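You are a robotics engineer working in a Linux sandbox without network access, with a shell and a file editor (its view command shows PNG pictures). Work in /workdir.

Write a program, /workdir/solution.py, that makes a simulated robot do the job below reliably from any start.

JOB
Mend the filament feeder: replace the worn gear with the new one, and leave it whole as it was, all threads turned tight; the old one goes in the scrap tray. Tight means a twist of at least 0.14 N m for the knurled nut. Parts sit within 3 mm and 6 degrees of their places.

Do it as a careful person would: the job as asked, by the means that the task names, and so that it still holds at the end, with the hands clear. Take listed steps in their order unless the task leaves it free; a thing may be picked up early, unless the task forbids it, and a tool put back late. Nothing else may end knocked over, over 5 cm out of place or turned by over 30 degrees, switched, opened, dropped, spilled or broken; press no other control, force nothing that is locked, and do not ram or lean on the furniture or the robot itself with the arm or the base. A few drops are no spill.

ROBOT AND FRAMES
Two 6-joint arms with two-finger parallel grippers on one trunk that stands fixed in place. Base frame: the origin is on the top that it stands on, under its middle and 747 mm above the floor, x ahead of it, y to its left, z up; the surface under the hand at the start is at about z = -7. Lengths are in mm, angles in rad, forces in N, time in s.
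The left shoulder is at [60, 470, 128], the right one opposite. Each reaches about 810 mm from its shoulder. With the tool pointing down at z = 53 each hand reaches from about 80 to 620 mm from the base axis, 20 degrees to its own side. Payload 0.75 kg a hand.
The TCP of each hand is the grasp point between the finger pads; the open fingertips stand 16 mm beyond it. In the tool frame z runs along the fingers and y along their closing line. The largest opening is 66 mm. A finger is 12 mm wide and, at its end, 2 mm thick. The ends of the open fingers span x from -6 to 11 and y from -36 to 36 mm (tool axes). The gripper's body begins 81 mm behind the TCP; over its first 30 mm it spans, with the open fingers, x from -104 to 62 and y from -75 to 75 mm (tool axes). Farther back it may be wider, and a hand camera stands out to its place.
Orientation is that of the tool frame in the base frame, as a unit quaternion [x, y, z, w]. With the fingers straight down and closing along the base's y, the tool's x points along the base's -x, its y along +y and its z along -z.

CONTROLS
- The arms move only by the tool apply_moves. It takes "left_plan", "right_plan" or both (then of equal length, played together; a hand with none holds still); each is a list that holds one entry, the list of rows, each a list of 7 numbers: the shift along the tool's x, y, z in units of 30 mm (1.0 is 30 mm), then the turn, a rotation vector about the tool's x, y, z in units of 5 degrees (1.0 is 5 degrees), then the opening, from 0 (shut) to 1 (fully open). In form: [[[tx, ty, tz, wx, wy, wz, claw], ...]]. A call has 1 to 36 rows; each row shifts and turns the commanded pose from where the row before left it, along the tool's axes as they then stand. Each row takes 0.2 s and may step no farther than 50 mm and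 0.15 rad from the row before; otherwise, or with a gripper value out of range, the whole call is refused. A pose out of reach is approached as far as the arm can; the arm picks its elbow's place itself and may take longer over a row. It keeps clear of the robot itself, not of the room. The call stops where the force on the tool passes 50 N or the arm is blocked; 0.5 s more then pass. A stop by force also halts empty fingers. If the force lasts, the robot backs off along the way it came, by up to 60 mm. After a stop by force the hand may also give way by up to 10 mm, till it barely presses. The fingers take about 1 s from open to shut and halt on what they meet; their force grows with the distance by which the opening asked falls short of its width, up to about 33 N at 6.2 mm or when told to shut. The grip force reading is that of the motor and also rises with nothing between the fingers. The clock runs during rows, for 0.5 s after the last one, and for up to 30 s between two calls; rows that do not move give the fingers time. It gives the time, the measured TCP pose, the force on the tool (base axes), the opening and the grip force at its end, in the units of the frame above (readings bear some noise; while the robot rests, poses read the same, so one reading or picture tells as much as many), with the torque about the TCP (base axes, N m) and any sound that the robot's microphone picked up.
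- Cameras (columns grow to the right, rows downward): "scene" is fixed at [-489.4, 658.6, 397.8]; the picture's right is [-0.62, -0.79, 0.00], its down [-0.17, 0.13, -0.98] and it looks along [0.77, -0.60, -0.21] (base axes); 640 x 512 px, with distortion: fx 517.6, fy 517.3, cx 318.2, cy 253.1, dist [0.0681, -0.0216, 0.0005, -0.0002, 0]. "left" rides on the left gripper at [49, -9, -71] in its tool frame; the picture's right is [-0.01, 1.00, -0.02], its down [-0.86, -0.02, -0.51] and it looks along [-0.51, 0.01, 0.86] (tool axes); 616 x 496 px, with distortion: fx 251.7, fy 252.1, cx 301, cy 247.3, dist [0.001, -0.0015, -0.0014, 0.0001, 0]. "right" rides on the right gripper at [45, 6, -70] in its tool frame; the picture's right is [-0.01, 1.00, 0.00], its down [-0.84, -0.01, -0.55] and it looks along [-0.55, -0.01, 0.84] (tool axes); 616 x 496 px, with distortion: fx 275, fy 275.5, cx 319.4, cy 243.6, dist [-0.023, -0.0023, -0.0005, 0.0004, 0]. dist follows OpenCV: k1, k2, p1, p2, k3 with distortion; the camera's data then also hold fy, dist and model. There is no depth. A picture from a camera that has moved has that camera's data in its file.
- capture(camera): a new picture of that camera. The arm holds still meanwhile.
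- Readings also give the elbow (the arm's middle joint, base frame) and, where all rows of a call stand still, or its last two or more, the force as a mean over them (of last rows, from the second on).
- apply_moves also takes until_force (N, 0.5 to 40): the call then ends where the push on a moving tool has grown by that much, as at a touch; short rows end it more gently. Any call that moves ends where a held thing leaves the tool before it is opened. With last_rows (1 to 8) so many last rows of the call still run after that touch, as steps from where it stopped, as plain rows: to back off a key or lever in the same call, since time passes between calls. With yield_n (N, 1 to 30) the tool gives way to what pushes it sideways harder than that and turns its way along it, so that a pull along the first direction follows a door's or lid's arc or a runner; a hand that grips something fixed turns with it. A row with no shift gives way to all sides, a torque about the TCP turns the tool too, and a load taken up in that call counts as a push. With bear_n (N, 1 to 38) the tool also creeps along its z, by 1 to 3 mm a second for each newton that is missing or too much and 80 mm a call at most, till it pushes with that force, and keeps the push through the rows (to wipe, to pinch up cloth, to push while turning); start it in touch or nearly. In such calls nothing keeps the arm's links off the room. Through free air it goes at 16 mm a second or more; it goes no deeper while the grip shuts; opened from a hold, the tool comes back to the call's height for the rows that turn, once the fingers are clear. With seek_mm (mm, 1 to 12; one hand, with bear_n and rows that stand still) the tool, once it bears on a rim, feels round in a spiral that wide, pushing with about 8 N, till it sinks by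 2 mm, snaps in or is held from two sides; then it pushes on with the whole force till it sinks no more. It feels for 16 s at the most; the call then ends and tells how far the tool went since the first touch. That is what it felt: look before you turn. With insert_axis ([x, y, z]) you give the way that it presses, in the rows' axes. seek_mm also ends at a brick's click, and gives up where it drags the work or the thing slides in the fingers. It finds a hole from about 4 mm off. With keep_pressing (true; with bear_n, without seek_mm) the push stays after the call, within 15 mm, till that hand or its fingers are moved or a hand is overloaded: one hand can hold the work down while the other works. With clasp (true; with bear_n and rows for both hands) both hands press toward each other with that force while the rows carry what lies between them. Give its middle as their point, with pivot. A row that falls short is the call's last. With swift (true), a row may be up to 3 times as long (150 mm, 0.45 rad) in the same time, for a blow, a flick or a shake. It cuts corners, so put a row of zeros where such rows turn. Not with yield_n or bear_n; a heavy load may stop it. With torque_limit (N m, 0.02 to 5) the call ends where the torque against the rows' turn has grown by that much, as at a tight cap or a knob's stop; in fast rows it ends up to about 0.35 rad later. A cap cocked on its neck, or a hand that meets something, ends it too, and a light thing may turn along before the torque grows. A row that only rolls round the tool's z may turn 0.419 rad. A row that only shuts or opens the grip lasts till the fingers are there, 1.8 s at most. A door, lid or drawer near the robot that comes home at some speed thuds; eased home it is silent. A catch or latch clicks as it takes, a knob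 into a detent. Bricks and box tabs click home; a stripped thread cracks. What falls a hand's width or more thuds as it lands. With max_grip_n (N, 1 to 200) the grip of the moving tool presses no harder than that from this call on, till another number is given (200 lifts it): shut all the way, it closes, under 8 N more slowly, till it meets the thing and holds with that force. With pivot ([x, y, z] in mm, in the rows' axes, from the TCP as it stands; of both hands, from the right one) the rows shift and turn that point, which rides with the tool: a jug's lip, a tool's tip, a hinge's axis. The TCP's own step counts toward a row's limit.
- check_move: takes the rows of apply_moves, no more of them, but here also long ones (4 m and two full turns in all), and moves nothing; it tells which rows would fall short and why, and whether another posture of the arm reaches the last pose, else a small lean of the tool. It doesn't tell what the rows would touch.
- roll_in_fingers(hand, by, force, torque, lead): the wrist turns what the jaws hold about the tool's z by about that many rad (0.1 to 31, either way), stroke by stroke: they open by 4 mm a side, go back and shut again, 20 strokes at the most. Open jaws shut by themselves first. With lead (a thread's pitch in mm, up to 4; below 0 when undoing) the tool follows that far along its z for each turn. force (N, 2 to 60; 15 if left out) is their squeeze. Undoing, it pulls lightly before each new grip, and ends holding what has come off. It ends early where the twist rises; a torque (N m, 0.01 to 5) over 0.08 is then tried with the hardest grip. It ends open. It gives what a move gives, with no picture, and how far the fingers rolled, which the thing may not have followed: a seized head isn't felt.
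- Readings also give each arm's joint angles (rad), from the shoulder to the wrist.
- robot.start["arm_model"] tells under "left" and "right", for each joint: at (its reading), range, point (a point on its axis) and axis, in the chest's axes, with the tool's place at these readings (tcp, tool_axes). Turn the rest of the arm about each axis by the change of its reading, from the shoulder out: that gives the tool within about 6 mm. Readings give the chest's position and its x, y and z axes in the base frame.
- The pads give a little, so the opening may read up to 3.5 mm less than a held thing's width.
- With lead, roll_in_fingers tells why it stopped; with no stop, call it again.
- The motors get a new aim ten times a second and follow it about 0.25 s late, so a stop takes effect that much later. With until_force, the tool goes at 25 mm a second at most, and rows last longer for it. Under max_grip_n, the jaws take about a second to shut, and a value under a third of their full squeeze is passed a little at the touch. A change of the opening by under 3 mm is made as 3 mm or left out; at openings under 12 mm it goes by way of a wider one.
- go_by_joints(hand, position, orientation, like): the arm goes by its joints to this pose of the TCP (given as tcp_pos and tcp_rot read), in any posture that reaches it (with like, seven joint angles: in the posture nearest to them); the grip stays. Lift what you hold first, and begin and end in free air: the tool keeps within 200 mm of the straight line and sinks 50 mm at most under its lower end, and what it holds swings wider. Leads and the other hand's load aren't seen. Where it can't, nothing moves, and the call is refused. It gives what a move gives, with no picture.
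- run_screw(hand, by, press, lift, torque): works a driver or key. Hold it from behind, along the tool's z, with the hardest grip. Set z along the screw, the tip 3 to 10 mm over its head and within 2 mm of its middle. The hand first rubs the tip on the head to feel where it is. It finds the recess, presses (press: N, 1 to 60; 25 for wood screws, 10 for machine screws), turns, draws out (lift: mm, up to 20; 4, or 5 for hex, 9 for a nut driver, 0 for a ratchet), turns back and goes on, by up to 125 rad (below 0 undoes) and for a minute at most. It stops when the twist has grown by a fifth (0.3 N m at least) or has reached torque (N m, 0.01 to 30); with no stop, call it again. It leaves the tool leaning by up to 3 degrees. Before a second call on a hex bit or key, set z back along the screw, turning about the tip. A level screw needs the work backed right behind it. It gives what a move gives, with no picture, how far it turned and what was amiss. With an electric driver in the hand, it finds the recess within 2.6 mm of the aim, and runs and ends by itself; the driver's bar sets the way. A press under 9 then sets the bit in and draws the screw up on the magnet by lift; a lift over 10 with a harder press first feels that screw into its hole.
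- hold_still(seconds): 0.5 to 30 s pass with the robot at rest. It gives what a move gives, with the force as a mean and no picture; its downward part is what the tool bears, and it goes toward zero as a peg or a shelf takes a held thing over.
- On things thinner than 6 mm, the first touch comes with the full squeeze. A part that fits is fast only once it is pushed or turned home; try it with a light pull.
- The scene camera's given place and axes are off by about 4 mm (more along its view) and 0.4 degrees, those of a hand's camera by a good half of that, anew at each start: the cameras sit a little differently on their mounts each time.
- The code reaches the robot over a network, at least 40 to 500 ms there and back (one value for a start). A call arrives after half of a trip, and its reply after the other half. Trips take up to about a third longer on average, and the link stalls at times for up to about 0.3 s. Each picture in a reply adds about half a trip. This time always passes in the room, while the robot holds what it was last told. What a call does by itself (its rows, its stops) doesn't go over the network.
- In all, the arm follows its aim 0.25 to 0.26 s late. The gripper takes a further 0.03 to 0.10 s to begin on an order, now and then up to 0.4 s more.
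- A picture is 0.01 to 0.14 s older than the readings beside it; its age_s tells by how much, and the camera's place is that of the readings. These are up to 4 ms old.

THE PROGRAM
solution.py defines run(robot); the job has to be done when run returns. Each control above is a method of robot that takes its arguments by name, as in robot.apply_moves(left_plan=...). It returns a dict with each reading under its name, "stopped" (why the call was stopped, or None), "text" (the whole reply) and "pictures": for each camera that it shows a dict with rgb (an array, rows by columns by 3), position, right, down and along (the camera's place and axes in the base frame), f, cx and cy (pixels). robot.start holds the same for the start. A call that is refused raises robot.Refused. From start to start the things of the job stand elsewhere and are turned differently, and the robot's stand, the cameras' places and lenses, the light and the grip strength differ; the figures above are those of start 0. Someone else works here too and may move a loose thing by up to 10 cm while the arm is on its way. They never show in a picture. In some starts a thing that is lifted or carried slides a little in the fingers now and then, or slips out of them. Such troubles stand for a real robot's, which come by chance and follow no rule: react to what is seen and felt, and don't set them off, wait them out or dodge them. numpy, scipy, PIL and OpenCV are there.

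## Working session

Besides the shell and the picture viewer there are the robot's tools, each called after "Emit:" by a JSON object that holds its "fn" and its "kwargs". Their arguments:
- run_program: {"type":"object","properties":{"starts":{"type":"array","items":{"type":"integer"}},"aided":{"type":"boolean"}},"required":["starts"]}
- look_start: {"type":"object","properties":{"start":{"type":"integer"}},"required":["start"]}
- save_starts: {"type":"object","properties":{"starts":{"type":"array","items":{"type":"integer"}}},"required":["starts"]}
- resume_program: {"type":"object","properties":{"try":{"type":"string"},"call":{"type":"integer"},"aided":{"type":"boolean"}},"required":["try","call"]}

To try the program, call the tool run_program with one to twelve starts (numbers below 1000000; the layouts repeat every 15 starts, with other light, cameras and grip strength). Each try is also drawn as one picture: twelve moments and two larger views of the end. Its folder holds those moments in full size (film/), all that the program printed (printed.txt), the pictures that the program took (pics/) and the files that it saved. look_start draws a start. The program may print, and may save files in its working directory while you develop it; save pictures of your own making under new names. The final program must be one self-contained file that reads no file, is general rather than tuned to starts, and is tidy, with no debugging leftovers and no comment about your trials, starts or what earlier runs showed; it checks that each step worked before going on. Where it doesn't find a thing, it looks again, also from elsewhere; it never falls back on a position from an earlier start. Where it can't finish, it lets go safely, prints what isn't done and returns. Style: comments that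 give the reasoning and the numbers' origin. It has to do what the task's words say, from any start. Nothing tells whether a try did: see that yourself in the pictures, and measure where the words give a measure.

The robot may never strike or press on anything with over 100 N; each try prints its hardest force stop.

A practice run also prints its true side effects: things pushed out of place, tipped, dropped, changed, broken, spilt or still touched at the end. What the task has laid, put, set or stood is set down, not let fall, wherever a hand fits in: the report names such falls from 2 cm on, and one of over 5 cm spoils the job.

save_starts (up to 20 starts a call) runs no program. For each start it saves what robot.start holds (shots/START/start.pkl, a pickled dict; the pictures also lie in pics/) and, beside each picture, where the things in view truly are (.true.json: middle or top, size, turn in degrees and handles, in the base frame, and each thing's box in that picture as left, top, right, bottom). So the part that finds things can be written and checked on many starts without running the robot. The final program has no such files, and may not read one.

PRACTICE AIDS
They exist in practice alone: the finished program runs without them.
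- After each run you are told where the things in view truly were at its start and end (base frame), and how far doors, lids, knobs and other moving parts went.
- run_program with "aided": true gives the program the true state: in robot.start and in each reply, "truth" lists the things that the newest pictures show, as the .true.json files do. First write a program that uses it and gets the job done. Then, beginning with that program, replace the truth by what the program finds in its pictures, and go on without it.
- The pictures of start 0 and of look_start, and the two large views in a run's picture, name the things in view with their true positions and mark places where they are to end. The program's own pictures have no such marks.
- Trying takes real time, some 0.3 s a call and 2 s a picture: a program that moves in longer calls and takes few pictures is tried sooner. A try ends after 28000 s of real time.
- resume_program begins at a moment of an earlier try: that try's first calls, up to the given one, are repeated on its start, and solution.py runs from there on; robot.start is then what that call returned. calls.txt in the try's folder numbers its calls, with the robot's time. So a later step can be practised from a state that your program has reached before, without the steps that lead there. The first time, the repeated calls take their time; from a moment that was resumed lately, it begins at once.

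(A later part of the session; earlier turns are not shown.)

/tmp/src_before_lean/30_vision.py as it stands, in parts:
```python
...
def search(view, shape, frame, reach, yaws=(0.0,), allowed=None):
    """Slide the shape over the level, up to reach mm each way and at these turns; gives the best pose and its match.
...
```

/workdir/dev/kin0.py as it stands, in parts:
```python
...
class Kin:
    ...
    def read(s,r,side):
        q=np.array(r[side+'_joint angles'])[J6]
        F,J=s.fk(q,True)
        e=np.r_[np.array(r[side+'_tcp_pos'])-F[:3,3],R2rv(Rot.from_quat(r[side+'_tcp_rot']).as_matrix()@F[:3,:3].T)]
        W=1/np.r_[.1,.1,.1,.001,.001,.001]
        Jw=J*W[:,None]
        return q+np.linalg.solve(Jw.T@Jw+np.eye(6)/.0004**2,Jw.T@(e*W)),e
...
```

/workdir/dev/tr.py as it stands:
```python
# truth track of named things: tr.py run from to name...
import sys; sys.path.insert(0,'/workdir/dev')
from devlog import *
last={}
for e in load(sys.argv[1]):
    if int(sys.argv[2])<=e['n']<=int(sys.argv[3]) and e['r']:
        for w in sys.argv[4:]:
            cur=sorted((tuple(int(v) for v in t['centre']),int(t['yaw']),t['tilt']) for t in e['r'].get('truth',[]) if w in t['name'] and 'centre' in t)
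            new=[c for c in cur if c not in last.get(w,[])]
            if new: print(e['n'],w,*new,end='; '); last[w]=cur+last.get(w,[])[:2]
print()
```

```bash
cd /workdir && cat src/40_arm.py src/45_calibration.py src/70_grasps.py
```

```text
# ---------------------------------------------------------------------------
# An arm: its kinematics, and moves that allow for the friction in its joints.
# ---------------------------------------------------------------------------

class Trouble(Exception):
    """A step that did not work and that its own retries could not put right."""


class Slip(Exception):
    """What the fingers held has left them."""


JOINTS = [0, 1, 3, 4, 5, 6]  # the third of the seven readings belongs to no joint
# A joint stays put until its aim leads it by about this much (half the measured width of its hysteresis loop).
PLAY = np.array([1.5, 11.5, 5.0, 2.0, 2.0, 1.0]) / 1000
SAG = np.array([0, 5, -2, 0, 5, 0]) / 1000  # where the joints come to rest, beyond their command
STIFFNESS = np.array([100, 310, 305, 55, 107, 10]) * 1000  # N mm for each rad of lead, measured by pressing on the table
HAND = 200.0  # from the wrist to the TCP
REACH = 588.0  # from the shoulder to the wrist; the arm is straight, and hard to steer, at 606
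MAX_ROWS = 36
LOST = 10.0  # the doubt about the aim after a stop: (5 mrad)^2, in units of what one move tells, (1.5 mrad)^2
TIPS = pose([0, 0, TIP])


class Arm:
    def __init__(self, robot, side):
        self.robot, self.side = robot, side
        model, chest = robot.start["arm_model"][side], np.array(robot.start["chest position"])
        self.zero = np.array(model["at"])[JOINTS]
        self.limits = np.array(model["range"])[JOINTS]
        self.pivots = np.array(model["point"])[JOINTS] + chest
        self.axes = np.array(model["axis"])[JOINTS]
        self.axes /= norm(self.axes, axis=1, keepdims=True)
        self.tool_at_zero = pose(model["tcp"] + chest, Rotation.from_matrix(np.transpose(model["tool_axes"])).as_matrix())
        self.sense = np.sign(self.axes[0, 2])  # the left arm counts its waist and rolls the other way
        self.shoulder = self.pivots[1]
        self.own = np.sign(self.shoulder[1])  # the sign of y on this arm's side
        self.offsets = np.zeros(6)  # true minus read joint angles, found by calibration
        self.claw, self.held_width, self.heard, self.parked = FULL_OPENING, None, "", False
        self.take_in(robot.start)
        # Rows are steps from the last command. The aim is where that would take the joints if nothing held them.
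        self.aim = self.joints.copy()
        self.doubt = np.full(6, LOST)
        self.given_mount = inverse(self.chain(self.joints)[0]) @ camera_pose(robot.start["pictures"][side])
        self.mount = self.given_mount

    def chain(self, joints):
        """The tool's pose and its Jacobian."""
        frame, axes, pivots = np.eye(4), [], []
        for axis, pivot, angle in zip(self.axes, self.pivots, joints - self.zero):
            axes.append(frame[:3, :3] @ axis)
            pivots.append(apply(frame, pivot))
            rotation = turn(axis * angle)
            frame = frame @ pose(pivot - rotation @ pivot, rotation)
        tool = frame @ self.tool_at_zero
        return tool, np.vstack([np.cross(axes, tool[:3, 3] - pivots).T, np.transpose(axes)])

    def azimuth(self, place):
        return np.arctan2(place[1] - self.shoulder[1], place[0] - self.shoulder[0])

    def stretch(self, frame):
        return norm(apply(frame, [0, 0, -HAND]) - self.shoulder)

    def solve(self, goal, near=None):
        """The readings at which the tool truly has this pose, or None if it is out of reach."""
        if near is None:
            out = self.azimuth(goal[:3, 3])
            lean = np.arctan2(goal[:3, 2] @ heading(out), -goal[2, 2])
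            righted = turn(np.cross(UP, heading(out)) * lean) @ goal[:3, :3]
            near = np.array([self.sense * out, 0.3, 1.5 + 0.5 * lean, 0, 1.3 - 1.5 * lean,
                             self.sense * wrap(out - yaw_of(righted))])
        joints = near + self.offsets
        lever = np.array([1, 1, 1, HAND, HAND, HAND])
        for _ in range(40):
            tool, jacobian = self.chain(joints)
            miss, jacobian = gap(tool, goal) * lever, jacobian * lever[:, None]
            if np.abs(miss).max() < 0.01:
                joints = joints - self.offsets
                inside = (joints > self.limits[:, 0] + 0.1) & (joints < self.limits[:, 1] - 0.05)
                return joints if inside.all() else None
            step = np.linalg.solve(jacobian.T @ jacobian + np.eye(6), jacobian.T @ miss)
            joints = joints + step * min(1, 0.4 / np.abs(step).max())
        return None

    def solve_leaning(self, frame, near):
        """The same for this place, with the fingers swung outward as far as it takes to reach it."""
        axis = np.cross(heading(self.azimuth(frame[:3, 3])), UP)
        for lean in np.arange(0, 0.9, 0.01):
            leaning = pose(frame[:3, 3], turn(axis * lean) @ frame[:3, :3])
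            joints = self.solve(leaning, near) if self.stretch(leaning) < REACH else None
            if joints is not None:
                return joints
        raise Trouble(f"the {self.side} arm can't reach {np.round(frame[:3, 3])}")

    def take_in(self, reply):
        """Keep a reply's readings. The angles are rounded to 1 mrad; the TCP reading refines them."""
        self.reply = reply
        joints = np.array(reply[self.side + "_joint angles"])[JOINTS]
        tool, jacobian = self.chain(joints)
        read = pose(reply[self.side + "_tcp_pos"], Rotation.from_quat(reply[self.side + "_tcp_rot"]).as_matrix())
        trust = 1 / np.array([0.1, 0.1, 0.1, 0.001, 0.001, 0.001])
        jacobian = jacobian * trust[:, None]
        self.joints = joints + np.linalg.solve(jacobian.T @ jacobian + np.eye(6) / 0.0004 ** 2,
                                               jacobian.T @ (gap(tool, read) * trust))
        self.opening = reply[self.side + "_opening"]
        self.force = np.array(reply[self.side + "_ft_force"])
        self.twist = -read[:3, 2] @ reply[self.side + "_wrist_torque"]

    @property
    def tool(self):
        return self.chain(self.joints + self.offsets)[0]

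    @property
    def heard_snap(self):
        """A push fit snaps as it goes home, and pops as it comes off."""
        return self.heard.rfind("snap") > self.heard.rfind("pop")

    def line(self, start, goal, stride):
        """Poses from start to goal: straight, or in an arc if that would pass close by the trunk.

        The hand turns the way that keeps its wrist off the end stop."""
        ends = [self.azimuth(f[:3, 3]) + wrap(yaw_of(f) - self.azimuth(f[:3, 3])) for f in (start, goal)]
        spin = ends[1] - ends[0]
        lean = turn_of(start[:3, :3].T @ turn([0, 0, -spin]) @ goal[:3, :3])
        count = int(np.ceil(max(norm(goal[:3, 3] - start[:3, 3]) / stride, (abs(spin) + norm(lean)) / 0.11, 1)))
        places = np.linspace(start[:3, 3], goal[:3, 3], count + 1)
        x, y = (places[:, :2] - POLE).T
        radius, angle = np.hypot(x, y), np.arctan2(y, x)
        if radius.min() < min(radius[0], radius[-1], 190) - 5:
            radius, angle = np.linspace(radius[0], radius[-1], count + 1), np.linspace(angle[0], angle[-1], count + 1)
            places[:, :2] = POLE + np.transpose(radius * [np.cos(angle), np.sin(angle)])
        return [pose(place, turn([0, 0, t * spin]) @ start[:3, :3] @ turn(t * lean))
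                for place, t in zip(places, np.linspace(0, 1, count + 1))][1:]

    def plan(self, goals, stride):
        path, start = [self.joints], self.tool
        for goal in goals:
            for frame in self.line(start, goal, stride):
                path.append(self.solve_leaning(frame, path[-1]))
            start = goal
        return path

    def rows_for(self, aims):
        frames = [self.chain(self.aim)[0]]
        for before, aim in zip([self.aim] + aims, aims):
            step = gap(frames[-1], self.chain(aim)[0])
            count = 1 + int(max(norm(step[:3]) / 45, norm(step[3:]) / 0.135))  # a row may take 50 mm and 0.15 rad
            frames += [self.chain(joints)[0] for joints in np.linspace(before, aim, count + 1)[1:]]
        return [self.row(step_of(inverse(a) @ b)) for a, b in zip(frames, frames[1:])]

    def row(self, step=(0, 0, 0, 0, 0, 0)):
        units = [30.0] * 3 + [np.radians(5)] * 3
        return [float(v) for v in np.divide(step, units)] + [float(self.claw / FULL_OPENING)]

    def play(self, rows, **options):
        """Run rows; tells whether all of them were carried out as given."""
        self.parked = False
        for first in range(0, len(rows), MAX_ROWS):
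            reply = self.robot.apply_moves(**{self.side + "_plan": [rows[first:first + MAX_ROWS]]}, **options)
            self.take_in(reply)
            self.heard += str(reply.get("heard", ""))
            cut_short = reply["stopped"] or any("approached as far" in key for key in reply)
            LOG_PLAY(self, reply)
            if cut_short:
                self.aim, self.doubt = self.joints + SAG, np.full(6, LOST)  # a stop takes the command back to the tool
            if self.held_width and self.opening < self.held_width - 5:
                self.held_width = None
                raise Slip
            if cut_short:
                return False
        return True

    def move(self, *goals, stride=30.0, exact=False, blockable=False, **options):
        """Go through the goals, stride mm a row; tells whether no stop cut that short.

        An exact move aims each joint ahead by its play, the way that it has to go."""
        path = self.plan(goals, stride)
        lead, aims, rest = self.aim - self.joints, [], self.joints
        for joints in path[1:]:
            moving = np.abs(joints - rest) > 0.0006
            lead, rest = np.where(moving, np.sign(joints - rest) * PLAY, lead), np.where(moving, joints, rest)
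            aims.append(joints + lead.clip(-PLAY, PLAY) * exact)
        if not self.aim_at(*aims, **options):
            return False
        if not blockable or abs(self.miss(goals[-1])[2]) < 2:
            self.learn_aim(path[0], slowly=exact)
        return True

    def learn_aim(self, before, slowly=True, shaken=False):
        """Correct the aim after a move in free air, by a Kalman filter for each joint.

        A joint that slid slowly along trails by its whole play, a shaken one by nothing, and any other by little more."""
        moved, lead = self.joints - before, self.aim - self.joints
        self.doubt = self.doubt + 5 * norm(moved[:5]) + 0.2
        gain = (slowly & (np.abs(moved) > 0.0015) | shaken) * self.doubt / (self.doubt + 1)
        lead += gain * (np.where(shaken, 0, np.sign(moved) * PLAY) - lead)
        self.aim, self.doubt = self.joints + lead.clip(-PLAY - 0.003, PLAY + 0.003), self.doubt * (1 - gain)

    def swing_to(self, joints):
        """Go by the joints, where a straight line would take the wrist through its dead point."""
        tool, self.parked = self.chain(joints)[0], False
        self.take_in(self.robot.go_by_joints(hand=self.side, position=tool[:3, 3].tolist(), like=np.insert(joints, 2, 0).tolist(),
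                                             orientation=Rotation.from_matrix(tool[:3, :3]).as_quat().tolist()))
        self.aim, self.doubt = self.joints + (joints + SAG - self.joints).clip(-PLAY, PLAY), np.full(6, LOST)
        LOG('  swung', self.joints, joints, self.reply['stopped'])

    def rise(self, by, stride=5.0, **options):
        self.move(shifted(self.tool, by * UP), stride=stride, exact=True, **options)

    def lower(self, goal, force=9.0):
        """Go down to the goal, or until something is in the way; gives the height that is left.

        The joints' friction alone can stop a move, so a stop counts only if a second go gets no farther."""
        if self.tool[2, 3] - goal[2, 3] > 26:
            self.move(shifted(goal, 18 * UP), stride=5.0, exact=True, until_force=force + 3)
        for _ in range(6):
            before = self.tool[2, 3]
            if self.move(goal, stride=2.0, exact=True, blockable=True, until_force=force) or before - self.tool[2, 3] < 1.5:
                break
        return self.tool[2, 3] - goal[2, 3]

    def lead_for(self, force):
        """How far the aim has to lead for the fingertips to press with this force, friction included."""
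        tool, jacobian = self.chain(self.joints + self.offsets)
        lead = jacobian.T @ np.r_[force, np.cross(tool[:3, 2] * TIP, force)] / STIFFNESS
        return lead + (3 * lead).clip(-PLAY, PLAY)

    def press(self, force, at=None):
        """Press or pull on something fixed, where the fingertips are or else at the given pose's place.

        A command that just lay beyond the thing would also drag it sideways."""
        back = np.zeros(6) if at is None else np.linalg.solve(self.chain(self.joints)[1], self.miss(at) * [1, 1, 0, 0, 0, 0])
        self.aim_at(*np.linspace(self.aim, self.joints + back + self.lead_for(force), 5)[1:])

    def aim_at(self, *aims, **options):
        rows, self.aim = self.rows_for(list(aims)), aims[-1]
        return self.play(rows, **options)

    def relax(self):
        """Aim each joint at the middle of its play: the arm then neither presses nor creeps when it is shaken."""
        self.aim_at(self.joints)

    def miss(self, goal):
        return gap(self.tool @ TIPS, goal @ TIPS)

    def wrist_step(self, x, y, yaw):
        """The step of the joints that shifts and turns the fingertips by this little, using the wrist alone."""
        tool, jacobian = self.chain(self.joints + self.offsets)
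        sideways = jacobian[:2, 3:] + np.cross(jacobian[3:, 3:].T, tool[:3, 2] * TIP).T[:2]
        return np.r_[0, 0, 0, np.linalg.solve(np.vstack([sideways, jacobian[5, 3:]]), [x, y, yaw])]

    def trim(self, miss):
        """Take out a small sideways miss with the wrist. A dying wiggle frees it from its friction."""
        before, step, shaken = self.joints, self.wrist_step(*miss[[0, 1, 5]]), np.array([0, 0, 0, 1, 1, 0], bool)
        self.aim_at(*(before + step + shaken * mrad / 1000 for mrad in (7, -6, 5, -4, 3, 0)))
        self.learn_aim(before, shaken=shaken)

    def settle(self, goal, within=0.5, height=1.2):
        """Correct until the fingertips are at the goal, sideways and in height; the bounds widen as the tries go on.

        The big joints move in jerks of about a millimetre, so the last 3.5 mm are left to the wrist."""
        trimmed, unloaded = False, self.force[2]
        for slack in np.linspace(1, 2, 12):
            miss = self.miss(goal)
            held_up = miss[2] < 0 and self.force[2] > unloaded + 12
            if not held_up and (norm(miss[:2]) > 3.5 or abs(miss[2]) > height * slack or norm(miss[3:]) > 0.03 * slack):
                self.move(goal, stride=0.7, exact=True)
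                trimmed = False
            elif trimmed and norm(miss[:2]) < within * slack or norm(miss[:2]) > 8:
                break
            else:
                self.trim(miss)
                trimmed = True
        LOG('    settle', round((slack - 1) * 11), self.miss(goal)[:3])

    @property
    def wrist(self):
        return self.sense * self.joints[5]

    def roll_to(self, wrist, stride=0.41, **options):
        """Turn the last joint alone; a positive turn tightens."""
        by = wrist - self.wrist
        count = int(abs(by) / stride) + 1
        self.aim = self.aim + np.r_[0, 0, 0, 0, 0, self.sense * by]
        return self.play([self.row([0, 0, 0, 0, 0, by / count])] * count, **options)

    def inch_round(self):
        """Tighten by a small step; gives the twist as read, which includes the joint's own friction."""
        self.roll_to(self.wrist + 0.04)
        return self.twist

    def set_claw(self, opening):
        self.claw, self.held_width = min(opening, FULL_OPENING), None
        self.play([self.row()] * 2)

    def grip(self, width):
        """Shut the fingers; tells whether they hold something of this width. The pads give by up to 3.5 mm."""
        self.set_claw(0)
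        if width - 4.5 < self.opening < width + 2.5:
            self.held_width = self.opening
        return self.held_width is not None

    def seek(self, goal):
        """Feel for a hole: press lightly while the wrist draws growing rings round the goal. Tells whether the hand sank."""
        height, angles = self.tool[2, 3], np.linspace(0, 2 * np.pi, 13)
        middle = self.joints + self.wrist_step(*self.miss(goal)[[0, 1, 5]]) + self.lead_for(-5 * UP)
        ring = np.array([self.wrist_step(np.cos(angle), np.sin(angle), np.sin(3 * angle) / 100) for angle in angles])
        for radius in (1.0, 1.8, 2.6, 3.4):  # rubbing, the part trails the ring by a millimetre or so
            self.aim_at(middle, *(middle + radius * ring), middle)
            LOG('    ring', radius, height - self.tool[2, 3], self.miss(goal)[:2], self.force)
            if height - self.tool[2, 3] > 1.5:
                return True
        return False

    def view_of(self, picture, joints, opening):
        tool = self.chain(joints + self.offsets)[0]
        view = View(picture, tool @ self.mount)
        view.hidden = view.outline(fingers(round(opening), 75), tool)
        return view

    def shoot(self):
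        return self.robot.capture(camera=self.side)["pictures"][self.side], self.joints, self.opening

    def look(self):
        return self.view_of(*self.shoot())

    def find_mount(self, pictures):
        """The camera's given place is some 2.5 mm off; the open fingers in its pictures tell the true one."""
        tool, shape = fingers_down([0, 0, 0], 0), fingers(FULL_OPENING, 40)
        views = [View(picture, tool @ self.given_mount) for picture in pictures]
        guess = pose(np.median([search(view, shape, tool, 8)[0][:3, 3] for view in views], 0), tool[:3, :3])
        found, support = fit_pose(views, shape, guess, [4, 4, 4, 0.004, 0.004, 0.004], FAR)
        if support < 0.4:
            raise Trouble(f"the {self.side} camera does not show the fingers clearly")
        self.mount = inverse(found) @ views[0].camera


# How far the joints' readings are from their true angles (measured spread), and how well
# the feeder's x, y, z, yaw and size are known before the calibration.
OFFSET_SPREAD = [0.015, 0.012, 0.012, 0.05, 0.025, 0.05]
FEEDER_SPREAD = [30, 30, 6, 0.2, 0.03]


def calibrate(arms, sightings, feeder):
    """Find the arms' joint offsets from views of the feeder, which stands upright and still.

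    sightings lists (arm, joints, the feeder's pose in the camera's frame).
    Gives the feeder's pose, its size relative to the model, and each view's error in mm."""
    top = pose([0, 0, 90])  # where the work is done, and where the pictures fix the pose best

    def errors(x):
        size = np.diag([1, 1, 1, 1 + x[4]])  # a larger feeder that looks the same is farther away
        for arm, offsets in zip(arms, x[5:].reshape(-1, 6)):
            arm.offsets = offsets
        return np.array([gap(feeder @ upright(x[:3], x[3]) @ top,
                             arm.chain(joints + arm.offsets)[0] @ arm.mount @ pose((seen @ size)[:3, 3], seen[:3, :3]) @ top)
                         for arm, joints, seen in sightings])

    def misfit(state):
        scaled = (errors(state * spread) / [0.3, 0.3, 0.3, 0.004, 0.004, 0.003]).ravel()
        return np.r_[scaled / (1 + (scaled / 2) ** 2) ** 0.25, state]  # damps the pull of a bad view

    spread = np.array(FEEDER_SPREAD + OFFSET_SPREAD * len(arms))
    x = least_squares(misfit, np.zeros(len(spread))).x * spread
    return feeder @ upright(x[:3], x[3]), 1 + x[4], norm(errors(x)[:, :3], axis=1)


# ---------------------------------------------------------------------------
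# Grasps: which hand carries a part, and how it is turned at either end of the way.
# ---------------------------------------------------------------------------

PINCH = pose([2, 0, TIP - 4])  # the middle of the pads' ends
PITCHES = np.arange(-5, 6) * 0.13
TURNS = np.arange(24) * np.pi / 12
# turn: the hand's yaw, from the part's own. gap: how much wider than the part the fingers open.
Grasp = collections.namedtuple("Grasp", "arm pitch turn gap")
Plan = collections.namedtuple("Plan", "cost start target end")


def hand_on(part, frame, grasp):
    """The tool's pose on the part. A leaning pad's corner dips, so the hand stays higher for it."""
    height = part.hold + 4 * np.cos(grasp.pitch) + 6 * abs(np.sin(grasp.pitch))
    pinch = pose([0, 0, TIP - 4]) if part.kind is NUT and not part.tilt else PINCH  # on the wrist's axis, to be turned
    return fingers_down(frame[:3, 3] + height * UP, yaw_of(frame) + grasp.turn, grasp.pitch) @ inverse(pinch)


def span(part, grasp):
    """The part's width between the fingers."""
    return np.ptp(part.shape.corners @ heading(grasp.turn + np.pi / 2))


def pose_cost(arm, bench, tool, opening, obstacles, lift=0.0, bend=1):
    """How awkward a pose is, for the arm's reach and for the room round the hand; infinite if it can't be had.

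    bend is the way that the wrist has to be bent: a straight one is hard to steer."""
    stretch = max(arm.stretch(tool), arm.stretch(shifted(tool, lift * UP)))
    twist = wrap(yaw_of(tool) - arm.azimuth(tool[:3, 3]))
    if not 170 < stretch < REACH - 4 or abs(twist) > 2.6:
        return np.inf
    housing = apply(tool, HOUSING.points)
    housing_room = min(obstacles.room_for(HOUSING, tool), housing[:, 2].min() - bench.table + 5)
    finger_room = obstacles.room_for(fingers(round(opening), 75), tool)
    joints = arm.solve(tool) if housing_room > 3 and finger_room > -1 else None
    if joints is None or bend * joints[4] < 0.25 or abs(joints[5]) > 2.7:
        return np.inf
    return ((max(stretch - 540, 0) / 25) ** 2 + (max(25 - housing_room, 0) / 8) ** 2 + max(3.5 - finger_room, 0) ** 2 / 2
            + (twist / 2.5) ** 2 + (bench.into_unknown(housing).max() / 30) ** 2)


def grasps_at(arms, bench, part, frame, pitches, lift=15):
    """The costs of all ways to hold the part at this place and to lift it straight."""
    obstacles, costs = bench.obstacles(part), {}
    for grasp in itertools.starmap(Grasp, itertools.product(arms, pitches, TURNS, [8])):
        tool, width = hand_on(part, frame, grasp), span(part, grasp)
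        cost = pose_cost(grasp.arm, bench, tool, min(width + 8, FULL_OPENING), obstacles, lift)
        if np.isfinite(cost):
            roomy = obstacles.room_for(fingers(round(width + 18), 75), tool) > 3
            costs[grasp._replace(gap=18) if roomy else grasp] = cost + 8 * abs(grasp.pitch)
    return costs


def standing_costs(arms, bench, part, frame):
    """What it would cost to stand the part up from its side here, for each of the turns that its top may point to."""
    costs = np.full(len(TURNS), 60.0)
    for grasp, cost in grasps_at(arms, bench, part, frame, (np.pi / 4, -np.pi / 4)).items():
        way = np.cos(TURNS - grasp.turn - np.pi * (grasp.pitch < 0)).argmax()
        costs[way] = min(costs[way], cost)
    return np.max([np.roll(costs, by) for by in (-1, 0, 1)], 0)  # it may swivel a little when it is let go


def plan_carry(arms, bench, part, failed, targets, to_seat=False, tipping=False):
    """The best grasp where the part is, target, and grasp there; None if no one hand can do it.

    The hand keeps its lean unless it is to tip the part. The cover and the knob go back on the feeder
    turned as they came off, and a nut is turned on its stud by an upright hand. Grasps like those that failed cost more."""

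    def holds(grasp):
        if not part.has_heading(part.tilt):
            return True
        if tipping:  # the hand leans toward the end that is to be on top
            return np.sign(grasp.pitch) * np.cos(grasp.turn) > 0.99
        return abs(np.sin(grasp.turn * (1 + (part.tilt == 90)))) < 0.01  # by its sides, or by its faces if they are upright

    seated, tipped_by = part.pose is None, min(part.tilt, 90) * tipping
    pitches = np.radians([tipped_by, -tipped_by]) / 2 if tipping else (0,) if part.kind is NUT and (seated or to_seat) else PITCHES
    starts = grasps_at(arms, bench, part, bench.place_of(part), pitches, 15 + part.travel * seated)
    plans = []
    for target, extra in targets:
        if any(plan.cost < extra for plan in plans):
            continue
        ends = grasps_at(arms, bench, part, target, pitches, 15 + part.travel * to_seat)
        afterwards = standing_costs(arms, bench, part, target) if part.tilt - tipped_by in (45, 90) else np.zeros(len(TURNS))
        for start, end in itertools.product(filter(holds, starts), ends):
            if start.arm is not end.arm or end.pitch != (-start.pitch if tipping else start.pitch):
                continue
            if to_seat and part.kind in (COVER, KNOB) and start.turn != end.turn:
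                continue
            cost = starts[start] + ends[end] + extra
            cost += 2 * sum(other.arm is start.arm and np.cos(other.turn - start.turn) > 0.8 for other in failed)
            cost += afterwards[np.cos(TURNS - end.turn + (np.pi * (start.pitch < 0) if tipping else start.turn)).argmax()]
            plans.append(Plan(cost, start, target, end))
    LOG_PLAN(part, plans)
    return min(plans, key=lambda plan: plan.cost, default=None)


def plan_looks(arms, bench, place, distance, part):
    """Up to three poses of one hand that point at a place from this distance, each turned well away from the others."""
    obstacles, looks, chosen = bench.obstacles(part), [], []
    for arm, yaw, pitch in itertools.product(arms, np.arange(18) * np.pi / 9, (0.5, 0.15, -0.25, -0.6)):
        tool = fingers_down(place, yaw, pitch) @ pose([0, 0, -distance])
        cost = pose_cost(arm, bench, tool, FULL_OPENING, obstacles) + 4 * abs(pitch - 0.15) + arm.parked
        hand = apply(tool, (HOUSING + fingers(FULL_OPENING, 75)).corners)
        if (bench.through_unknown(hand[hand[:, 2] < bench.table + LEAFLET + 15]) < 90).all():  # its face slopes away
            looks.append((cost + max(150 - norm(apply(tool, [0, 0, -100])[:2] - POLE), 0) / 10, arm, yaw, tool))
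    for cost, arm, yaw, tool in sorted(looks, key=lambda look: look[0]):
        if np.isfinite(cost) and all(arm is first and np.cos(yaw - yaw_of(other)) < 0.3 for first, other in chosen):
            chosen.append((arm, tool))
    return chosen[:3]


# Places on the feeder's plate and foot where fingertips can hold it down. Held at an edge, it would just tip.
HOLDS = ((22, 20, 54), (36, 20, 54), (-31, 20, 54), (-38, 20, 54), (15, 32, 13), (36, 10, 13), (-34, 10, 13))


def plan_hold(arm, other, bench, missed):
    """How to bring the shut fingertips to 8 mm over such a place, other than those that they have missed.

    Gives the place, the joint angles for coming down beside the other hand, and the poses for slanting in under it."""
    obstacles = bench.obstacles(None) + (HOUSING + fingers(round(other.opening), 90)).moved(other.tool)
    holds = [(x, side * y, z) for x, y, z in HOLDS for side in (1, -1) if (x, side * y, z) not in missed]
    hand, least, best = HOUSING + fingers(0, 75), np.inf, None
    for swing, lean, roll, run_up, hold in itertools.product(
            (0, -0.3, 0.3, -0.6, 0.6), (1.0, 1.15, 1.25), (-1.57, 0, 1.57), (110, 170), holds):
        tips = apply(bench.feeder, bench.size * np.array(hold)) + 8 * UP
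        tool = fingers_down(tips, arm.azimuth(tips) + swing, -lean) @ upright([0, 0, -TIP], roll)
        way = [tool @ pose([0, 0, -back]) for back in (run_up, 65, 20, 0)]
        cost = lean + 4 * abs(swing) + 10 * np.abs(np.divide(hold, FOOT)[:2]).max()
        for frame in way[::-1]:
            if cost < least:
                cost += pose_cost(arm, bench, frame, 0, obstacles, bend=-1) / 2
                cost += max(6 - obstacles.room_for(fingers(0, 75), frame), 0) ** 2 / 8  # it goes in blind, some 3 mm off
        if cost < least:
            descent = arm.solve(way[0]) - np.linspace([0, 0.4, 0, 0, 0, 0], 0, 9)
            room = min(obstacles.room_for(hand, arm.chain(joints + arm.offsets)[0]) for joints in descent)
            cost += (max(40 - room, 0) / 10) ** 2 if room > 12 else np.inf
        if cost < least:
            least, best = cost, (hold, descent, way)
    if best is None:
        raise Trouble("there is no room to hold the feeder down")
    LOG('  hold', least, best[0], arm.solve(best[2][-1]), min(obstacles.room_for(fingers(0, 75), frame) for frame in best[2]))
    return best
```

```bash
cd /workdir && cat dev/exp_c.py dev/hooks.py dev/devlog.py; for s in 150 163 164 166 167 171; do echo == $s; grep -A40 CRASH runs/036_start$s/out.txt | grep -E "Error|Trouble|Slip" | tail -2; done
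```

```text
_take0=Repair.take; _arm=[0]; _rng=np.random.default_rng(1)
def _take(self,part,grasp,sure):
    ok=_take0(self,part,grasp,sure); arm=grasp.arm
    if ok and _arm[0]:
        _arm[0]=0; r=np.random.default_rng(int(abs(self.bench.feeder[0,3])*1000))
        arm.rise(max(self.bench.table+140-arm.tool[2,3],1),stride=12.)
        c=self.bench.feeder[:3,3]; d=arm.tool[:3,3]-c; d[2]=0
        if norm(d)<60: d=next(self.bench.free_spots(part,[arm]))[0][:3,3]-c; d[2]=0
        to=c+unit(d)*r.uniform(15,70); to[2]=arm.tool[2,3]
        arm.move(pose(to,arm.tool[:3,:3]),stride=16.)
        arm.set_claw(arm.opening+10); arm.set_claw(0); t=arm.robot.capture(camera=arm.side)['truth']
        LOG('INJECTED DROP',[(np.round(apply(inverse(self.bench.feeder),np.array(x['centre'],float))),x['yaw'],x['tilt']) for x in t if 'cover' in x['name']]); raise Slip
    return ok
Repair.take=_take
def run(robot):
    robot=BEGIN(robot); rp=Repair(robot); b=rp.bench
    for n,f in list(rp.steps())[:4]: f()
    CHECKPOINT(rp,8)
    for where in (ASIDE,SEAT,ASIDE,SEAT):
        _arm[0]=1; rp.carry(b.cover,where); CHECKPOINT(rp,8)
import sys, traceback
_R=[None]; _OUT=[None]
def LOG(*a):
    if _OUT[0]: print(_R[0].n,*[round(float(v),2) if isinstance(v,(float,np.floating)) else v for v in a],file=_OUT[0])
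def begin(robot):
    _R[0]=robot=Logged(robot); _OUT[0]=open('out.txt','w',buffering=1); return robot
BEGIN=begin
def LOG_PLAY(a,r):
    st=r['stopped'] or ''; ex={k:v for k,v in r.items() if 'approached' in k or k=='heard'}
    if ex or st and not any(w in st for w in('as much as was asked','it sank')): LOG('    !',a.side,st[:110],ex)
def LOG_PLAN(part,plans):
    if not plans: return LOG('  no plan')
    c,a,t,b=min(plans,key=lambda p:p[0]); LOG('  plan',c,a.arm.side,a.pitch,round(np.degrees(a.turn)),round(np.degrees(b.turn)),t[:3,3],'t',a.arm.reply['time'])
def CHECKPOINT(rp,left):
    b=rp.bench; LOG('CHECKPOINT',left)
    pickle.dump(dict(left=left,arms=[{k:v for k,v in vars(a).items() if k!='robot'} for a in rp.arms],poses=[(p.pose,p.tilt) for p in b.parts],size=b.size,
        bench={k:(tuple(v) if isinstance(v,tuple) else v) for k,v in vars(b).items() if isinstance(v,(np.ndarray,tuple,float))}),open(f'ck{_R[0].n}.pkl','wb'))
def restore(robot,f):
    d=pickle.load(open('/workdir/runs/'+f,'rb')); rp=Repair.__new__(Repair); rp.grip=None; b=rp.bench=Bench(); b.resize(d['size']); rp.arms=[]
    for k,v in d['bench'].items(): setattr(b,k,Tray(*v) if 'tray' in k else v)
    for p,q in zip(b.parts,d['poses']): p.pose,p.tilt=q[0],{1:90,2:180}.get(q[1],q[1])
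    for v in d['arms']: a=Arm.__new__(Arm); vars(a).update(v); a.robot=robot; rp.arms.append(a)
    return rp,d['left']
def guarded(f):
    def g(robot):
        try: f(robot)
        except Exception: LOG('CRASH',traceback.format_exc()); print('CRASH')
    return g
"""development-only wrapper that records every call"""
import pickle, time, numpy as np
np.set_printoptions(precision=2, suppress=True, linewidth=220)
class Logged:
    def __init__(s, robot):
        s._r=robot; s.start=robot.start; s.Refused=robot.Refused; s.n=0; s.tag=''
        s._f=open('log.pkl','wb'); s._dump('start',{},robot.start)
    def _dump(s,name,kw,r):
        pickle.dump(dict(n=s.n,name=name,kw=kw,r=r,tag=s.tag),s._f); s._f.flush()
    def note(s,/,**kw): s._dump('note',kw,None)
    def __getattr__(s,name):
        f=getattr(s._r,name)
        def g(**kw):
            r=f(**kw); s.n+=1; s._dump(name,kw,r); return r
        return g
def load(d):
    out=[]
    with open(d+'/log.pkl','rb') as f:
        while True:
            try: out.append(pickle.load(f))
            except Exception: break
    return out
== 150
    raise Trouble(f"no hand can get at the {part.name}")
<run_path>.Trouble: no hand can get at the cover
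== 163
    raise Trouble(f"no hand can get at the {part.name}")
<run_path>.Trouble: no hand can get at the cover
== 164
    raise Trouble(f"no hand can get at the {part.name}")
<run_path>.Trouble: no hand can get at the cover
== 166
    raise Trouble(f"no hand can get at the {part.name}")
<run_path>.Trouble: no hand can get at the cover
== 167
    raise Trouble(f"no hand can get at the {part.name}")
<run_path>.Trouble: no hand can get at the cover
== 171
    raise Trouble(f"the {part.name} could not be put {where}")
<run_path>.Trouble: the cover could not be put on the feeder
```

```bash
cd /workdir && awk '$1>=225 && $1<=480' runs/036_start167/out.txt | cut -c1-200 | head -170; python dev/tr.py runs/036_start167 0 718 feeder clicker nut cover | cut -c1-220 | head -80
```

```text
226   refit 0.66 [310.83 -22.54 -10.43] -59.04
231   refit 0.71 [311.04 -22.31 -11.14] -59.0
231   on peg second nut 0.74 [-0.28  0.07  1.66]
235     settle 4 [-0.34 -0.3  -0.07]
236   grip True 19.5 [ 0.06  0.   20.02]
241   refit 0.71 [310.96 -21.95 -10.46] -58.93
241   on peg second nut 0.73 [-0.2   0.17  2.15]
243     settle 2 [ 0.26  0.18 -0.88]
244   grip True 19.5 [-0.35  0.   20.82]
249   refit 0.7 [310.75 -21.92 -10.4 ] -59.01
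249   on peg second nut 0.73 [-0.28  0.08  2.93]
250     settle 1 [-0.01 -0.33 -0.56]
251   grip True 19.7 [-0.12  0.   20.53]
253     pull 5 [-0.05 -0.03 -0.  ] [ 0.5 -1.4 -4.4]
254     pull 8 [-0.05 -0.03  0.08] [ 2.2 -2.7 -7.2]
254   draw second nut 0.08 [ 2.2 -2.7 -7.2] 
259   refit 0.71 [310.89 -21.84 -10.39] -59.02
259   on peg second nut 0.73 [-0.31  0.12  3.66]
260     settle 1 [-0.47 -0.03  0.52]
261   grip True 19.7 [-0.34  0.   19.44]
263     pull 5 [ 0.07  0.02 -0.01] [-1.6  3.6 -6.5]
264     pull 8 [ 0.11 -0.06  1.1 ] [-2.2  4.2 -7.7]
265     pull 9 [ 0.31 -0.31  2.93] [ -1.4   0.5 -13.8]
266     pull 10 [ 0.14 -0.2   3.27] [ -0.3   0.4 -12.5]
266   draw second nut 3.27 [ -0.3   0.4 -12.5] 
267   refit 0.64 [309.93 -19.14  -8.9 ] -59.29
267   along 1.49
274     ! left stopped in row 3 (left hand): the held thing left the tool; the commanded pose is now the measured one {}
274 SLIP second nut [164.83   9.78 140.42]
289   identify second nut 0 [165.45   8.11  -8.9 ] -0.0 []
289 HUNT second nut [165.45   8.11  -8.9 ]
293   guess second nut 0.6 [147.98  10.05  -6.9 ]
307   identify second nut 0 [147.98  10.05  -6.9 ] -0.0 []
311   guess second nut 0.76 [216.44  12.03  -6.9 ]
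325   identify second nut 90 [228.81  24.58  -9.24] -133.08 [(17, 90)]
325 CHECKPOINT 8
325 === carry cover aside 0
325   plan 1.96 right 0.0 180 15 [ 415.  -215.    -8.9] t 447.1
330   refit FAILED 0.12
330   on peg cover 0.09 [-0.04  0.09  6.17]
334   refit FAILED 0.37
334   refit FAILED 0.21
338   refit FAILED 0.29
338   refit FAILED 0.24
341   refit FAILED 0.22
341   refit FAILED 0.21
344   refit FAILED 0.09
344   refit FAILED 0.11
347   refit FAILED 0.08
347   refit FAILED 0.14
350   refit FAILED 0.13
350   refit FAILED 0.1
350 HUNT cover [309.93 -19.14  66.14]
353   guess cover 0.4 [192.8  -27.51  -6.9 ]
367   identify cover 0 [192.8  -27.51  -6.9 ] -0.0 []
371   guess cover 0.44 [223.57 -34.38  -6.9 ]
385   identify cover 0 [223.57 -34.38  -6.9 ] -0.0 []
389   guess cover 0.33 [222.39  98.7   -6.9 ]
404   identify cover 0 [222.39  98.7   -6.9 ] -0.0 []
408   guess cover 0.42 [210.95  -6.77  -6.9 ]
423   identify cover 0 [210.95  -6.77  -6.9 ] -0.0 []
427   guess cover 0.56 [195.45  30.63  -6.9 ]
441   identify cover 15 [195.73  35.29 -11.66] 136.77 [(58, 15), (54, 15)]
441 CHECKPOINT 8
441 === carry cover on the feeder 15
441   plan 4.02 right 0.13 0 15 [ 415.  -215.    -8.9] t 1108.4
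460   identify cover 15 [195.73  35.29 -11.66] 136.77 []
460 HUNT cover [195.73  35.29 -11.66]
464   guess cover 0.43 [217.43   1.91  -6.9 ]
479   identify cover 15 [217.43   1.91  -6.9 ] -0.0 []
0 feeder ((309, -21, 39), -59, 0) ((309, -21, 70), -59, 0); 0 clicker ((231, -470, 1), -3, 0); 0 nut ((290, 11, 81), 74, 0) ((329, -53, 80), -59, 0); 0 cover ((309, -21, 70), -59, 0); 67 nut ((290, 12, 81), 74, 0); 70 fe
```

```bash
cd /workdir && cat dev/lib.py dev/tr.py dev/sum.py; ls runs/036_start167 | head -20
```

```text
import glob as _g, sys, pickle, json, time
for _f in sorted(_g.glob('/workdir/src/*.py')): exec(compile(open(_f).read(),_f,'exec'))
sys.path.insert(0,'/workdir/dev')
from devlog import *
exec(open('/workdir/dev/viz.py').read())
exec(open('/workdir/dev/hooks.py').read())
class Replayer:
    """a robot that gives the logged replies again"""
    class Refused(Exception): pass
    def __init__(s,run,upto=10**9):
        s.L=[]
        with open(f'/workdir/runs/{run}/log.pkl','rb') as f:
            while True:
                try: e=pickle.load(f)
                except Exception: break
                if e['name']!='note': s.L.append(e)
                if e['n']>=upto: break
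        s.start=s.L[0]['r']; s.n=0
    def __getattr__(s,name):
        def g(**kw):
            s.n+=1; assert s.L[s.n]['name']==name,(s.n,name); return s.L[s.n]['r']
        return g
# truth track of named things: tr.py run from to name...
import sys; sys.path.insert(0,'/workdir/dev')
from devlog import *
last={}
for e in load(sys.argv[1]):
    if int(sys.argv[2])<=e['n']<=int(sys.argv[3]) and e['r']:
        for w in sys.argv[4:]:
            cur=sorted((tuple(int(v) for v in t['centre']),int(t['yaw']),t['tilt']) for t in e['r'].get('truth',[]) if w in t['name'] and 'centre' in t)
            new=[c for c in cur if c not in last.get(w,[])]
            if new: print(e['n'],w,*new,end='; '); last[w]=cur+last.get(w,[])[:2]
print()
# one-line summary of aided runs
import sys,re; sys.path.insert(0,'/workdir/dev')
from devlog import *
for d in sys.argv[1:]:
    o=open(d+'/out.txt').read(); ck=re.findall(r'CHECKPOINT (\d+)',o)
    print('==',d.split('/')[-1],'left',ck[-1] if ck else None,'carries',o.count('=== carry'),'holds',o.count('holding'),'touches',len(re.findall(r'touch -?[\d.]+ \[.*\] \[',o)),'seeks',o.count('sought'),open(d+'/printed.txt').read()[:150].strip())
    for l in o.split('\n'):
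        if re.search('SLIP|CRASH|TROUBLE|FAILED|HUNT|Error|thud|crack',l): print('   ',l[:170])
calls.txt
ck325.pkl
ck441.pkl
film
film.png
log.pkl
out.txt
pics
printed.txt
solution.py
```

```bash
cd /workdir && python dev/tr.py runs/036_start167 260 720 feeder | tr ';' '\n' | head -40;  python dev/tr.py runs/036_start167 260 720 clicker | tr ';' '\n' | head; sed -n '266,335p' runs/036_start167/calls.txt | cut -c1-150
```

```text
260 feeder ((310, -20, 39), -59, 0) ((310, -20, 70), -59, 0)
 261 feeder ((310, -19, 39), -59, 0)
 262 feeder ((310, -18, 39), -59, 0) ((310, -18, 70), -59, 0)
 265 feeder ((309, -17, 41), -59, 2) ((310, -18, 72), -59, 2)
 268 feeder ((306, -12, 43), -58, 5) ((308, -15, 75), -58, 5)
 269 feeder ((291, 2, 59), -79, 23) ((293, -10, 87), -79, 23)
 270 feeder ((209, -8, 70), -48, 0) ((209, -7, 39), -48, 0)
 271 feeder ((198, -10, 39), -42, 0) ((199, -10, 70), -41, 0)
 272 feeder ((198, -10, 70), -41, 0)
 273 feeder ((190, 1, 50), -42, 11) ((195, -3, 80), -42, 11)
 274 feeder ((187, -1, 74), -42, 5) ((189, 1, 43), -43, 5)
 277 feeder ((190, -1, 75), -43, 6) ((190, 2, 43), -43, 4)
 278 feeder ((187, -1, 74), -42, 3)
 280 feeder ((187, -1, 74), -42, 5)
 282 feeder ((187, -1, 74), -43, 5)
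 283 feeder ((188, -1, 74), -42, 5)
 284 feeder ((188, -2, 74), -42, 5)
 285 feeder ((187, -2, 74), -42, 5) ((189, 1, 43), -42, 5)
 290 feeder ((189, 0, 43), -42, 5)
 296 feeder ((187, -1, 74), -42, 3)
 298 feeder ((187, -1, 74), -42, 5)
 305 feeder ((186, -1, 74), -43, 3)
 306 feeder ((187, -2, 75), -42, 5)
 308 feeder ((187, -2, 74), -42, 5)
 318 feeder ((193, 1, 43), -42, 4) ((195, -1, 76), -42, 8)
 319 feeder ((194, 0, 43), -42, 4) ((196, -2, 75), -43, 9)
 320 feeder ((196, -2, 75), -42, 9)
 321 feeder ((187, -3, 74), -43, 5) ((189, -1, 43), -43, 5)
 323 feeder ((193, 0, 43), -42, 3) ((194, -3, 75), -42, 6)
 324 feeder ((193, -1, 43), -42, 4) ((195, -3, 75), -42, 8)
 326 feeder ((186, -3, 74), -42, 5) ((188, -1, 43), -42, 5)
 355 feeder ((191, -2, 75), -42, 8) ((191, -1, 43), -42, 3)
 356 feeder ((192, -1, 43), -42, 4) ((193, -2, 75), -42, 8)
 358 feeder ((186, -4, 74), -42, 5) ((188, -1, 43), -42, 5)
 360 feeder ((188, -3, 75), -42, 6) ((189, -1, 43), -42, 4)
 361 feeder ((192, -1, 43), -42, 4) ((193, -2, 75), -42, 9)
 363 feeder ((185, -4, 74), -42, 5) ((187, -1, 43), -42, 5)
 365 feeder ((185, -3, 74), -42, 5)
 410 feeder ((186, -3, 76), -42, 13) ((188, -1, 43), -42, 4)
 417 feeder ((185, -4, 74), -42, 5)
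260 clicker ((231, -470, 1), -3, 0)
 696 clicker ((228, -470, 121), -3, 1)
 697 clicker ((304, -71, 117), -3, 1)
 698 clicker ((302, -71, 1), -16, 0)
 
266 562.5 s apply_moves
267 562.9 s capture
268 564.9 s apply_moves
269 566.6 s apply_moves
270 573.4 s apply_moves
271 576.6 s apply_moves
272 578.3 s apply_moves
273 580.2 s apply_moves
274 582.0 s apply_moves
275 584.2 s apply_moves
276 586.0 s apply_moves
277 589.6 s apply_moves
278 591.4 s apply_moves
279 591.8 s capture
280 593.6 s apply_moves
281 597.1 s apply_moves
282 600.9 s apply_moves
283 604.9 s apply_moves
284 605.3 s capture
285 607.5 s apply_moves
286 615.6 s apply_moves
287 619.1 s apply_moves
288 622.2 s apply_moves
289 622.6 s capture
290 626.1 s apply_moves
291 634.0 s apply_moves
292 635.5 s apply_moves
293 635.9 s capture
294 642.8 s apply_moves
295 646.4 s apply_moves
296 648.2 s apply_moves
297 648.5 s capture
298 650.4 s apply_moves
299 653.9 s apply_moves
300 657.4 s apply_moves
301 661.0 s apply_moves
302 661.3 s capture
303 663.6 s apply_moves
304 671.5 s apply_moves
305 675.1 s apply_moves
306 677.0 s apply_moves
307 677.4 s capture
308 680.1 s apply_moves
309 683.6 s apply_moves
310 685.1 s apply_moves
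311 685.5 s capture
312 691.9 s apply_moves
313 694.9 s apply_moves
314 696.6 s apply_moves
315 697.0 s capture
316 698.6 s apply_moves
317 702.1 s apply_moves
318 705.5 s apply_moves
319 708.0 s apply_moves
320 708.4 s capture
321 710.2 s apply_moves
322 716.3 s apply_moves
323 720.2 s apply_moves
324 722.2 s apply_moves
325 722.6 s capture
326 731.8 s apply_moves
327 736.7 s apply_moves
328 738.2 s apply_moves
329 741.3 s apply_moves
330 741.6 s capture
331 750.6 s apply_moves
332 754.3 s apply_moves
333 755.6 s apply_moves
334 756.0 s capture
335 794.2 s apply_moves
```

View /workdir/runs/036_start167/film.png

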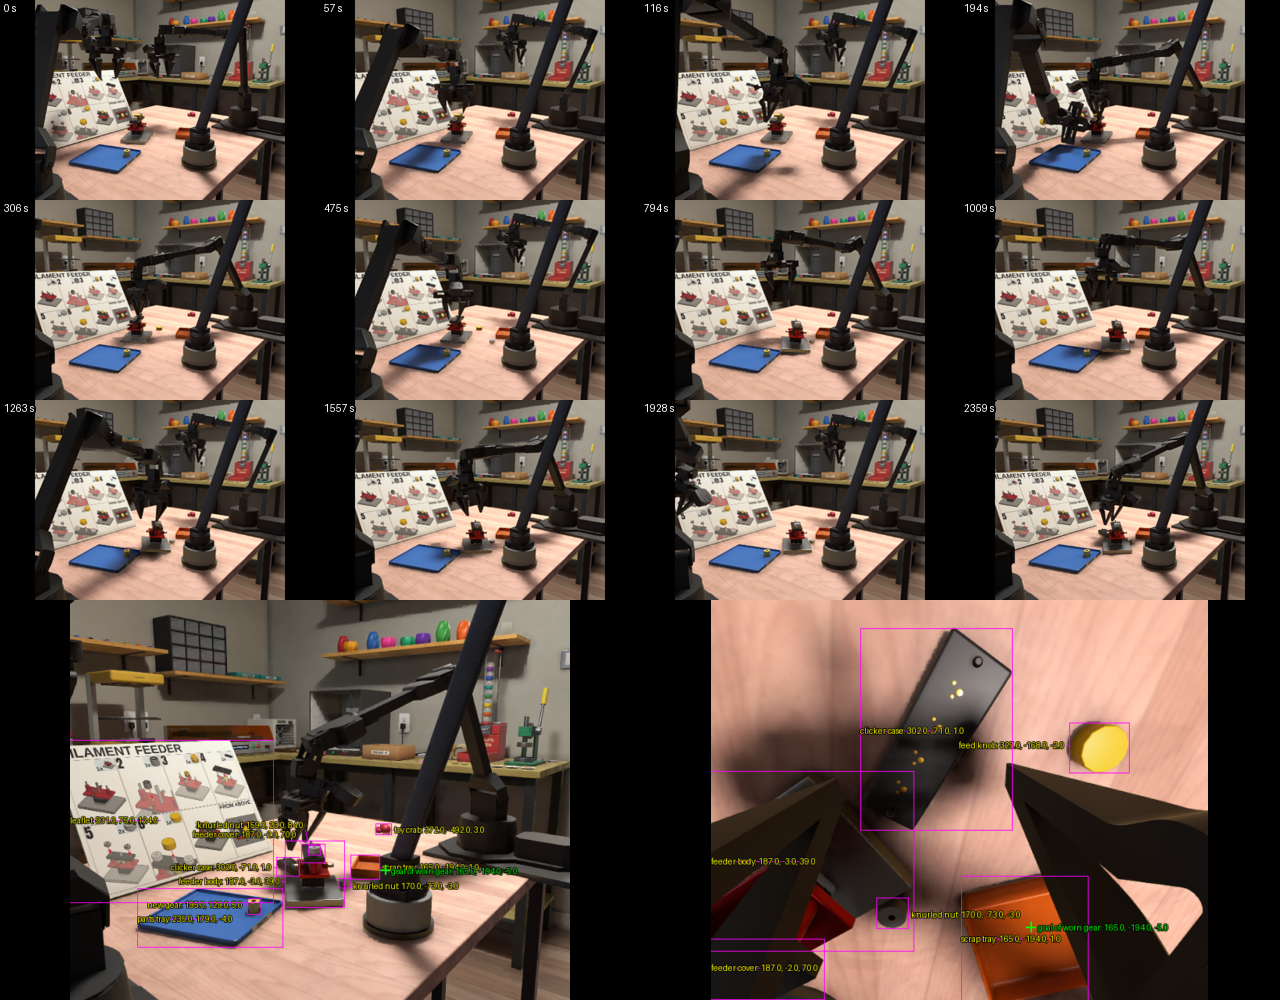

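```bash
cd /workdir && python - <<'E'
import glob,re
rows=[]
for f in sorted(glob.glob('runs/03[2-6]*/out.txt')):
    L=open(f).read().split('\n')
    for i,l in enumerate(L):
        m=re.search(r'draw (.*?) (-?[\d.]+) \[(.*)\]',l)
        if m:
            for k in L[i+1:i+4]:
                a=re.search(r'along (\S+)',k)
                if a: rows.append((m.group(1)[-4:],float(m.group(2)),a.group(1),m.group(3).split()[-1],f[5:17])); break
import collections
for kind in ('knob',' nut','over','gear'):
    r=[x for x in rows if x[0]==kind]
    v=sorted(r,key=lambda x:-(float(x[2]) if x[2]!='None' else 99))
    print(kind,len(r),[(x[1],x[2],x[3]) for x in v[:14]],'min',v[-1][2], 'risen max',max(x[1] for x in r))
E
grep -h "identify" runs/03[2-6]*/out.txt | grep -v "\[\]$" | sed -E 's/.*identify ([a-z ]+) [0-9]+ \[.*\] .* \[\(([0-9]+),.*/\1 \2/' | sort -k1,2 | awk '{k=$(NF-1); a[k]=a[k]" "$NF} END{for(k in a) print k, a[k]}'
```

```text
knob 42 [(16.04, '0.67', '-3.'), (7.43, '0.55', '-6.1'), (21.75, '0.49', '-2.8'), (5.74, '0.34', '-5.8'), (13.61, '0.33', '-2.5'), (5.87, '0.3', '-3.7'), (18.29, '0.22', '-3.3'), (6.23, '0.19', '-7.'), (14.27, '0.19', '-2.8'), (3.1, '0.19', '-3.4'), (3.92, '0.11', '-1.3'), (6.89, '0.11', '-2.8'), (15.35, '0.02', '-4.'), (6.19, '-0.04', '-4.')] min -2.19 risen max 21.75
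 nut 79 [(3.01, '1.64', '-13.5'), (3.27, '1.49', '-12.5'), (4.23, '1.33', '-3.4'), (3.53, '1.26', '-4.'), (4.68, '1.15', '-3.8'), (5.61, '1.14', '-2.4'), (3.94, '1.08', '-4.1'), (4.54, '1.08', '-4.'), (5.09, '1.03', '-3.8'), (4.06, '0.93', '-3.9'), (3.11, '0.93', '-3.6'), (5.05, '0.82', '-3.6'), (6.13, '0.82', '-3.7'), (5.93, '0.82', '-3.7')] min -1.33 risen max 9.9
over 35 [(6.88, '0.78', '-4.4'), (4.63, '0.55', '-3.6'), (4.07, '0.33', '-3.5'), (5.69, '0.32', '-4.6'), (3.18, '0.32', '-4.5'), (3.67, '0.27', '-5.6'), (6.45, '0.26', '-2.9'), (5.65, '0.25', '-4.3'), (5.7, '0.23', '-2.'), (3.08, '0.22', '-3.'), (3.29, '0.2', '-5.3'), (5.37, '0.14', '-3.5'), (4.27, '0.13', '-4.2'), (5.88, '0.12', '-1.9')] min -2.13 risen max 6.88
gear 31 [(4.1, '1.12', '-3.6'), (3.39, '0.95', '-6.4'), (3.07, '0.39', '-4.3'), (4.83, '0.37', '-3.2'), (5.47, '0.31', '-5.7'), (3.66, '0.22', '-4.8'), (3.36, '0.21', '-5.1'), (4.68, '0.19', '-4.5'), (3.93, '0.12', '-4.8'), (6.22, '0.06', '-3.'), (4.59, '0.06', '-4.5'), (3.2, '0.04', '-2.2'), (3.4, '0.01', '-4.9'), (4.33, '-0.01', '-4.1')] min -0.62 risen max 6.22
nut  38 50 55 62 17 38 46 49 57
gear  49 49 51 58 60 60 61 63 63 63 63 64 64 64 64 65 65 65 65 66 66 66 66 67 67 67 67 67 67 67 67 68 68 68 68 69 70 70 70 70 70 70 70 71 71 71 72 72 72 72 72 72 72 72 72 72 73 73 36 37 44 44 52 55
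knob  37 40 41 41 42 45 47 63
cover  103 103 113 121 136 142 146 147 148 148 149 151 151 151 151 154 155 155 155 156 156 156 157 157 157 158 160 161 161 163 163 164 166 166 170 178 179 180 180 182 183 201 52 58 88 89 92
```

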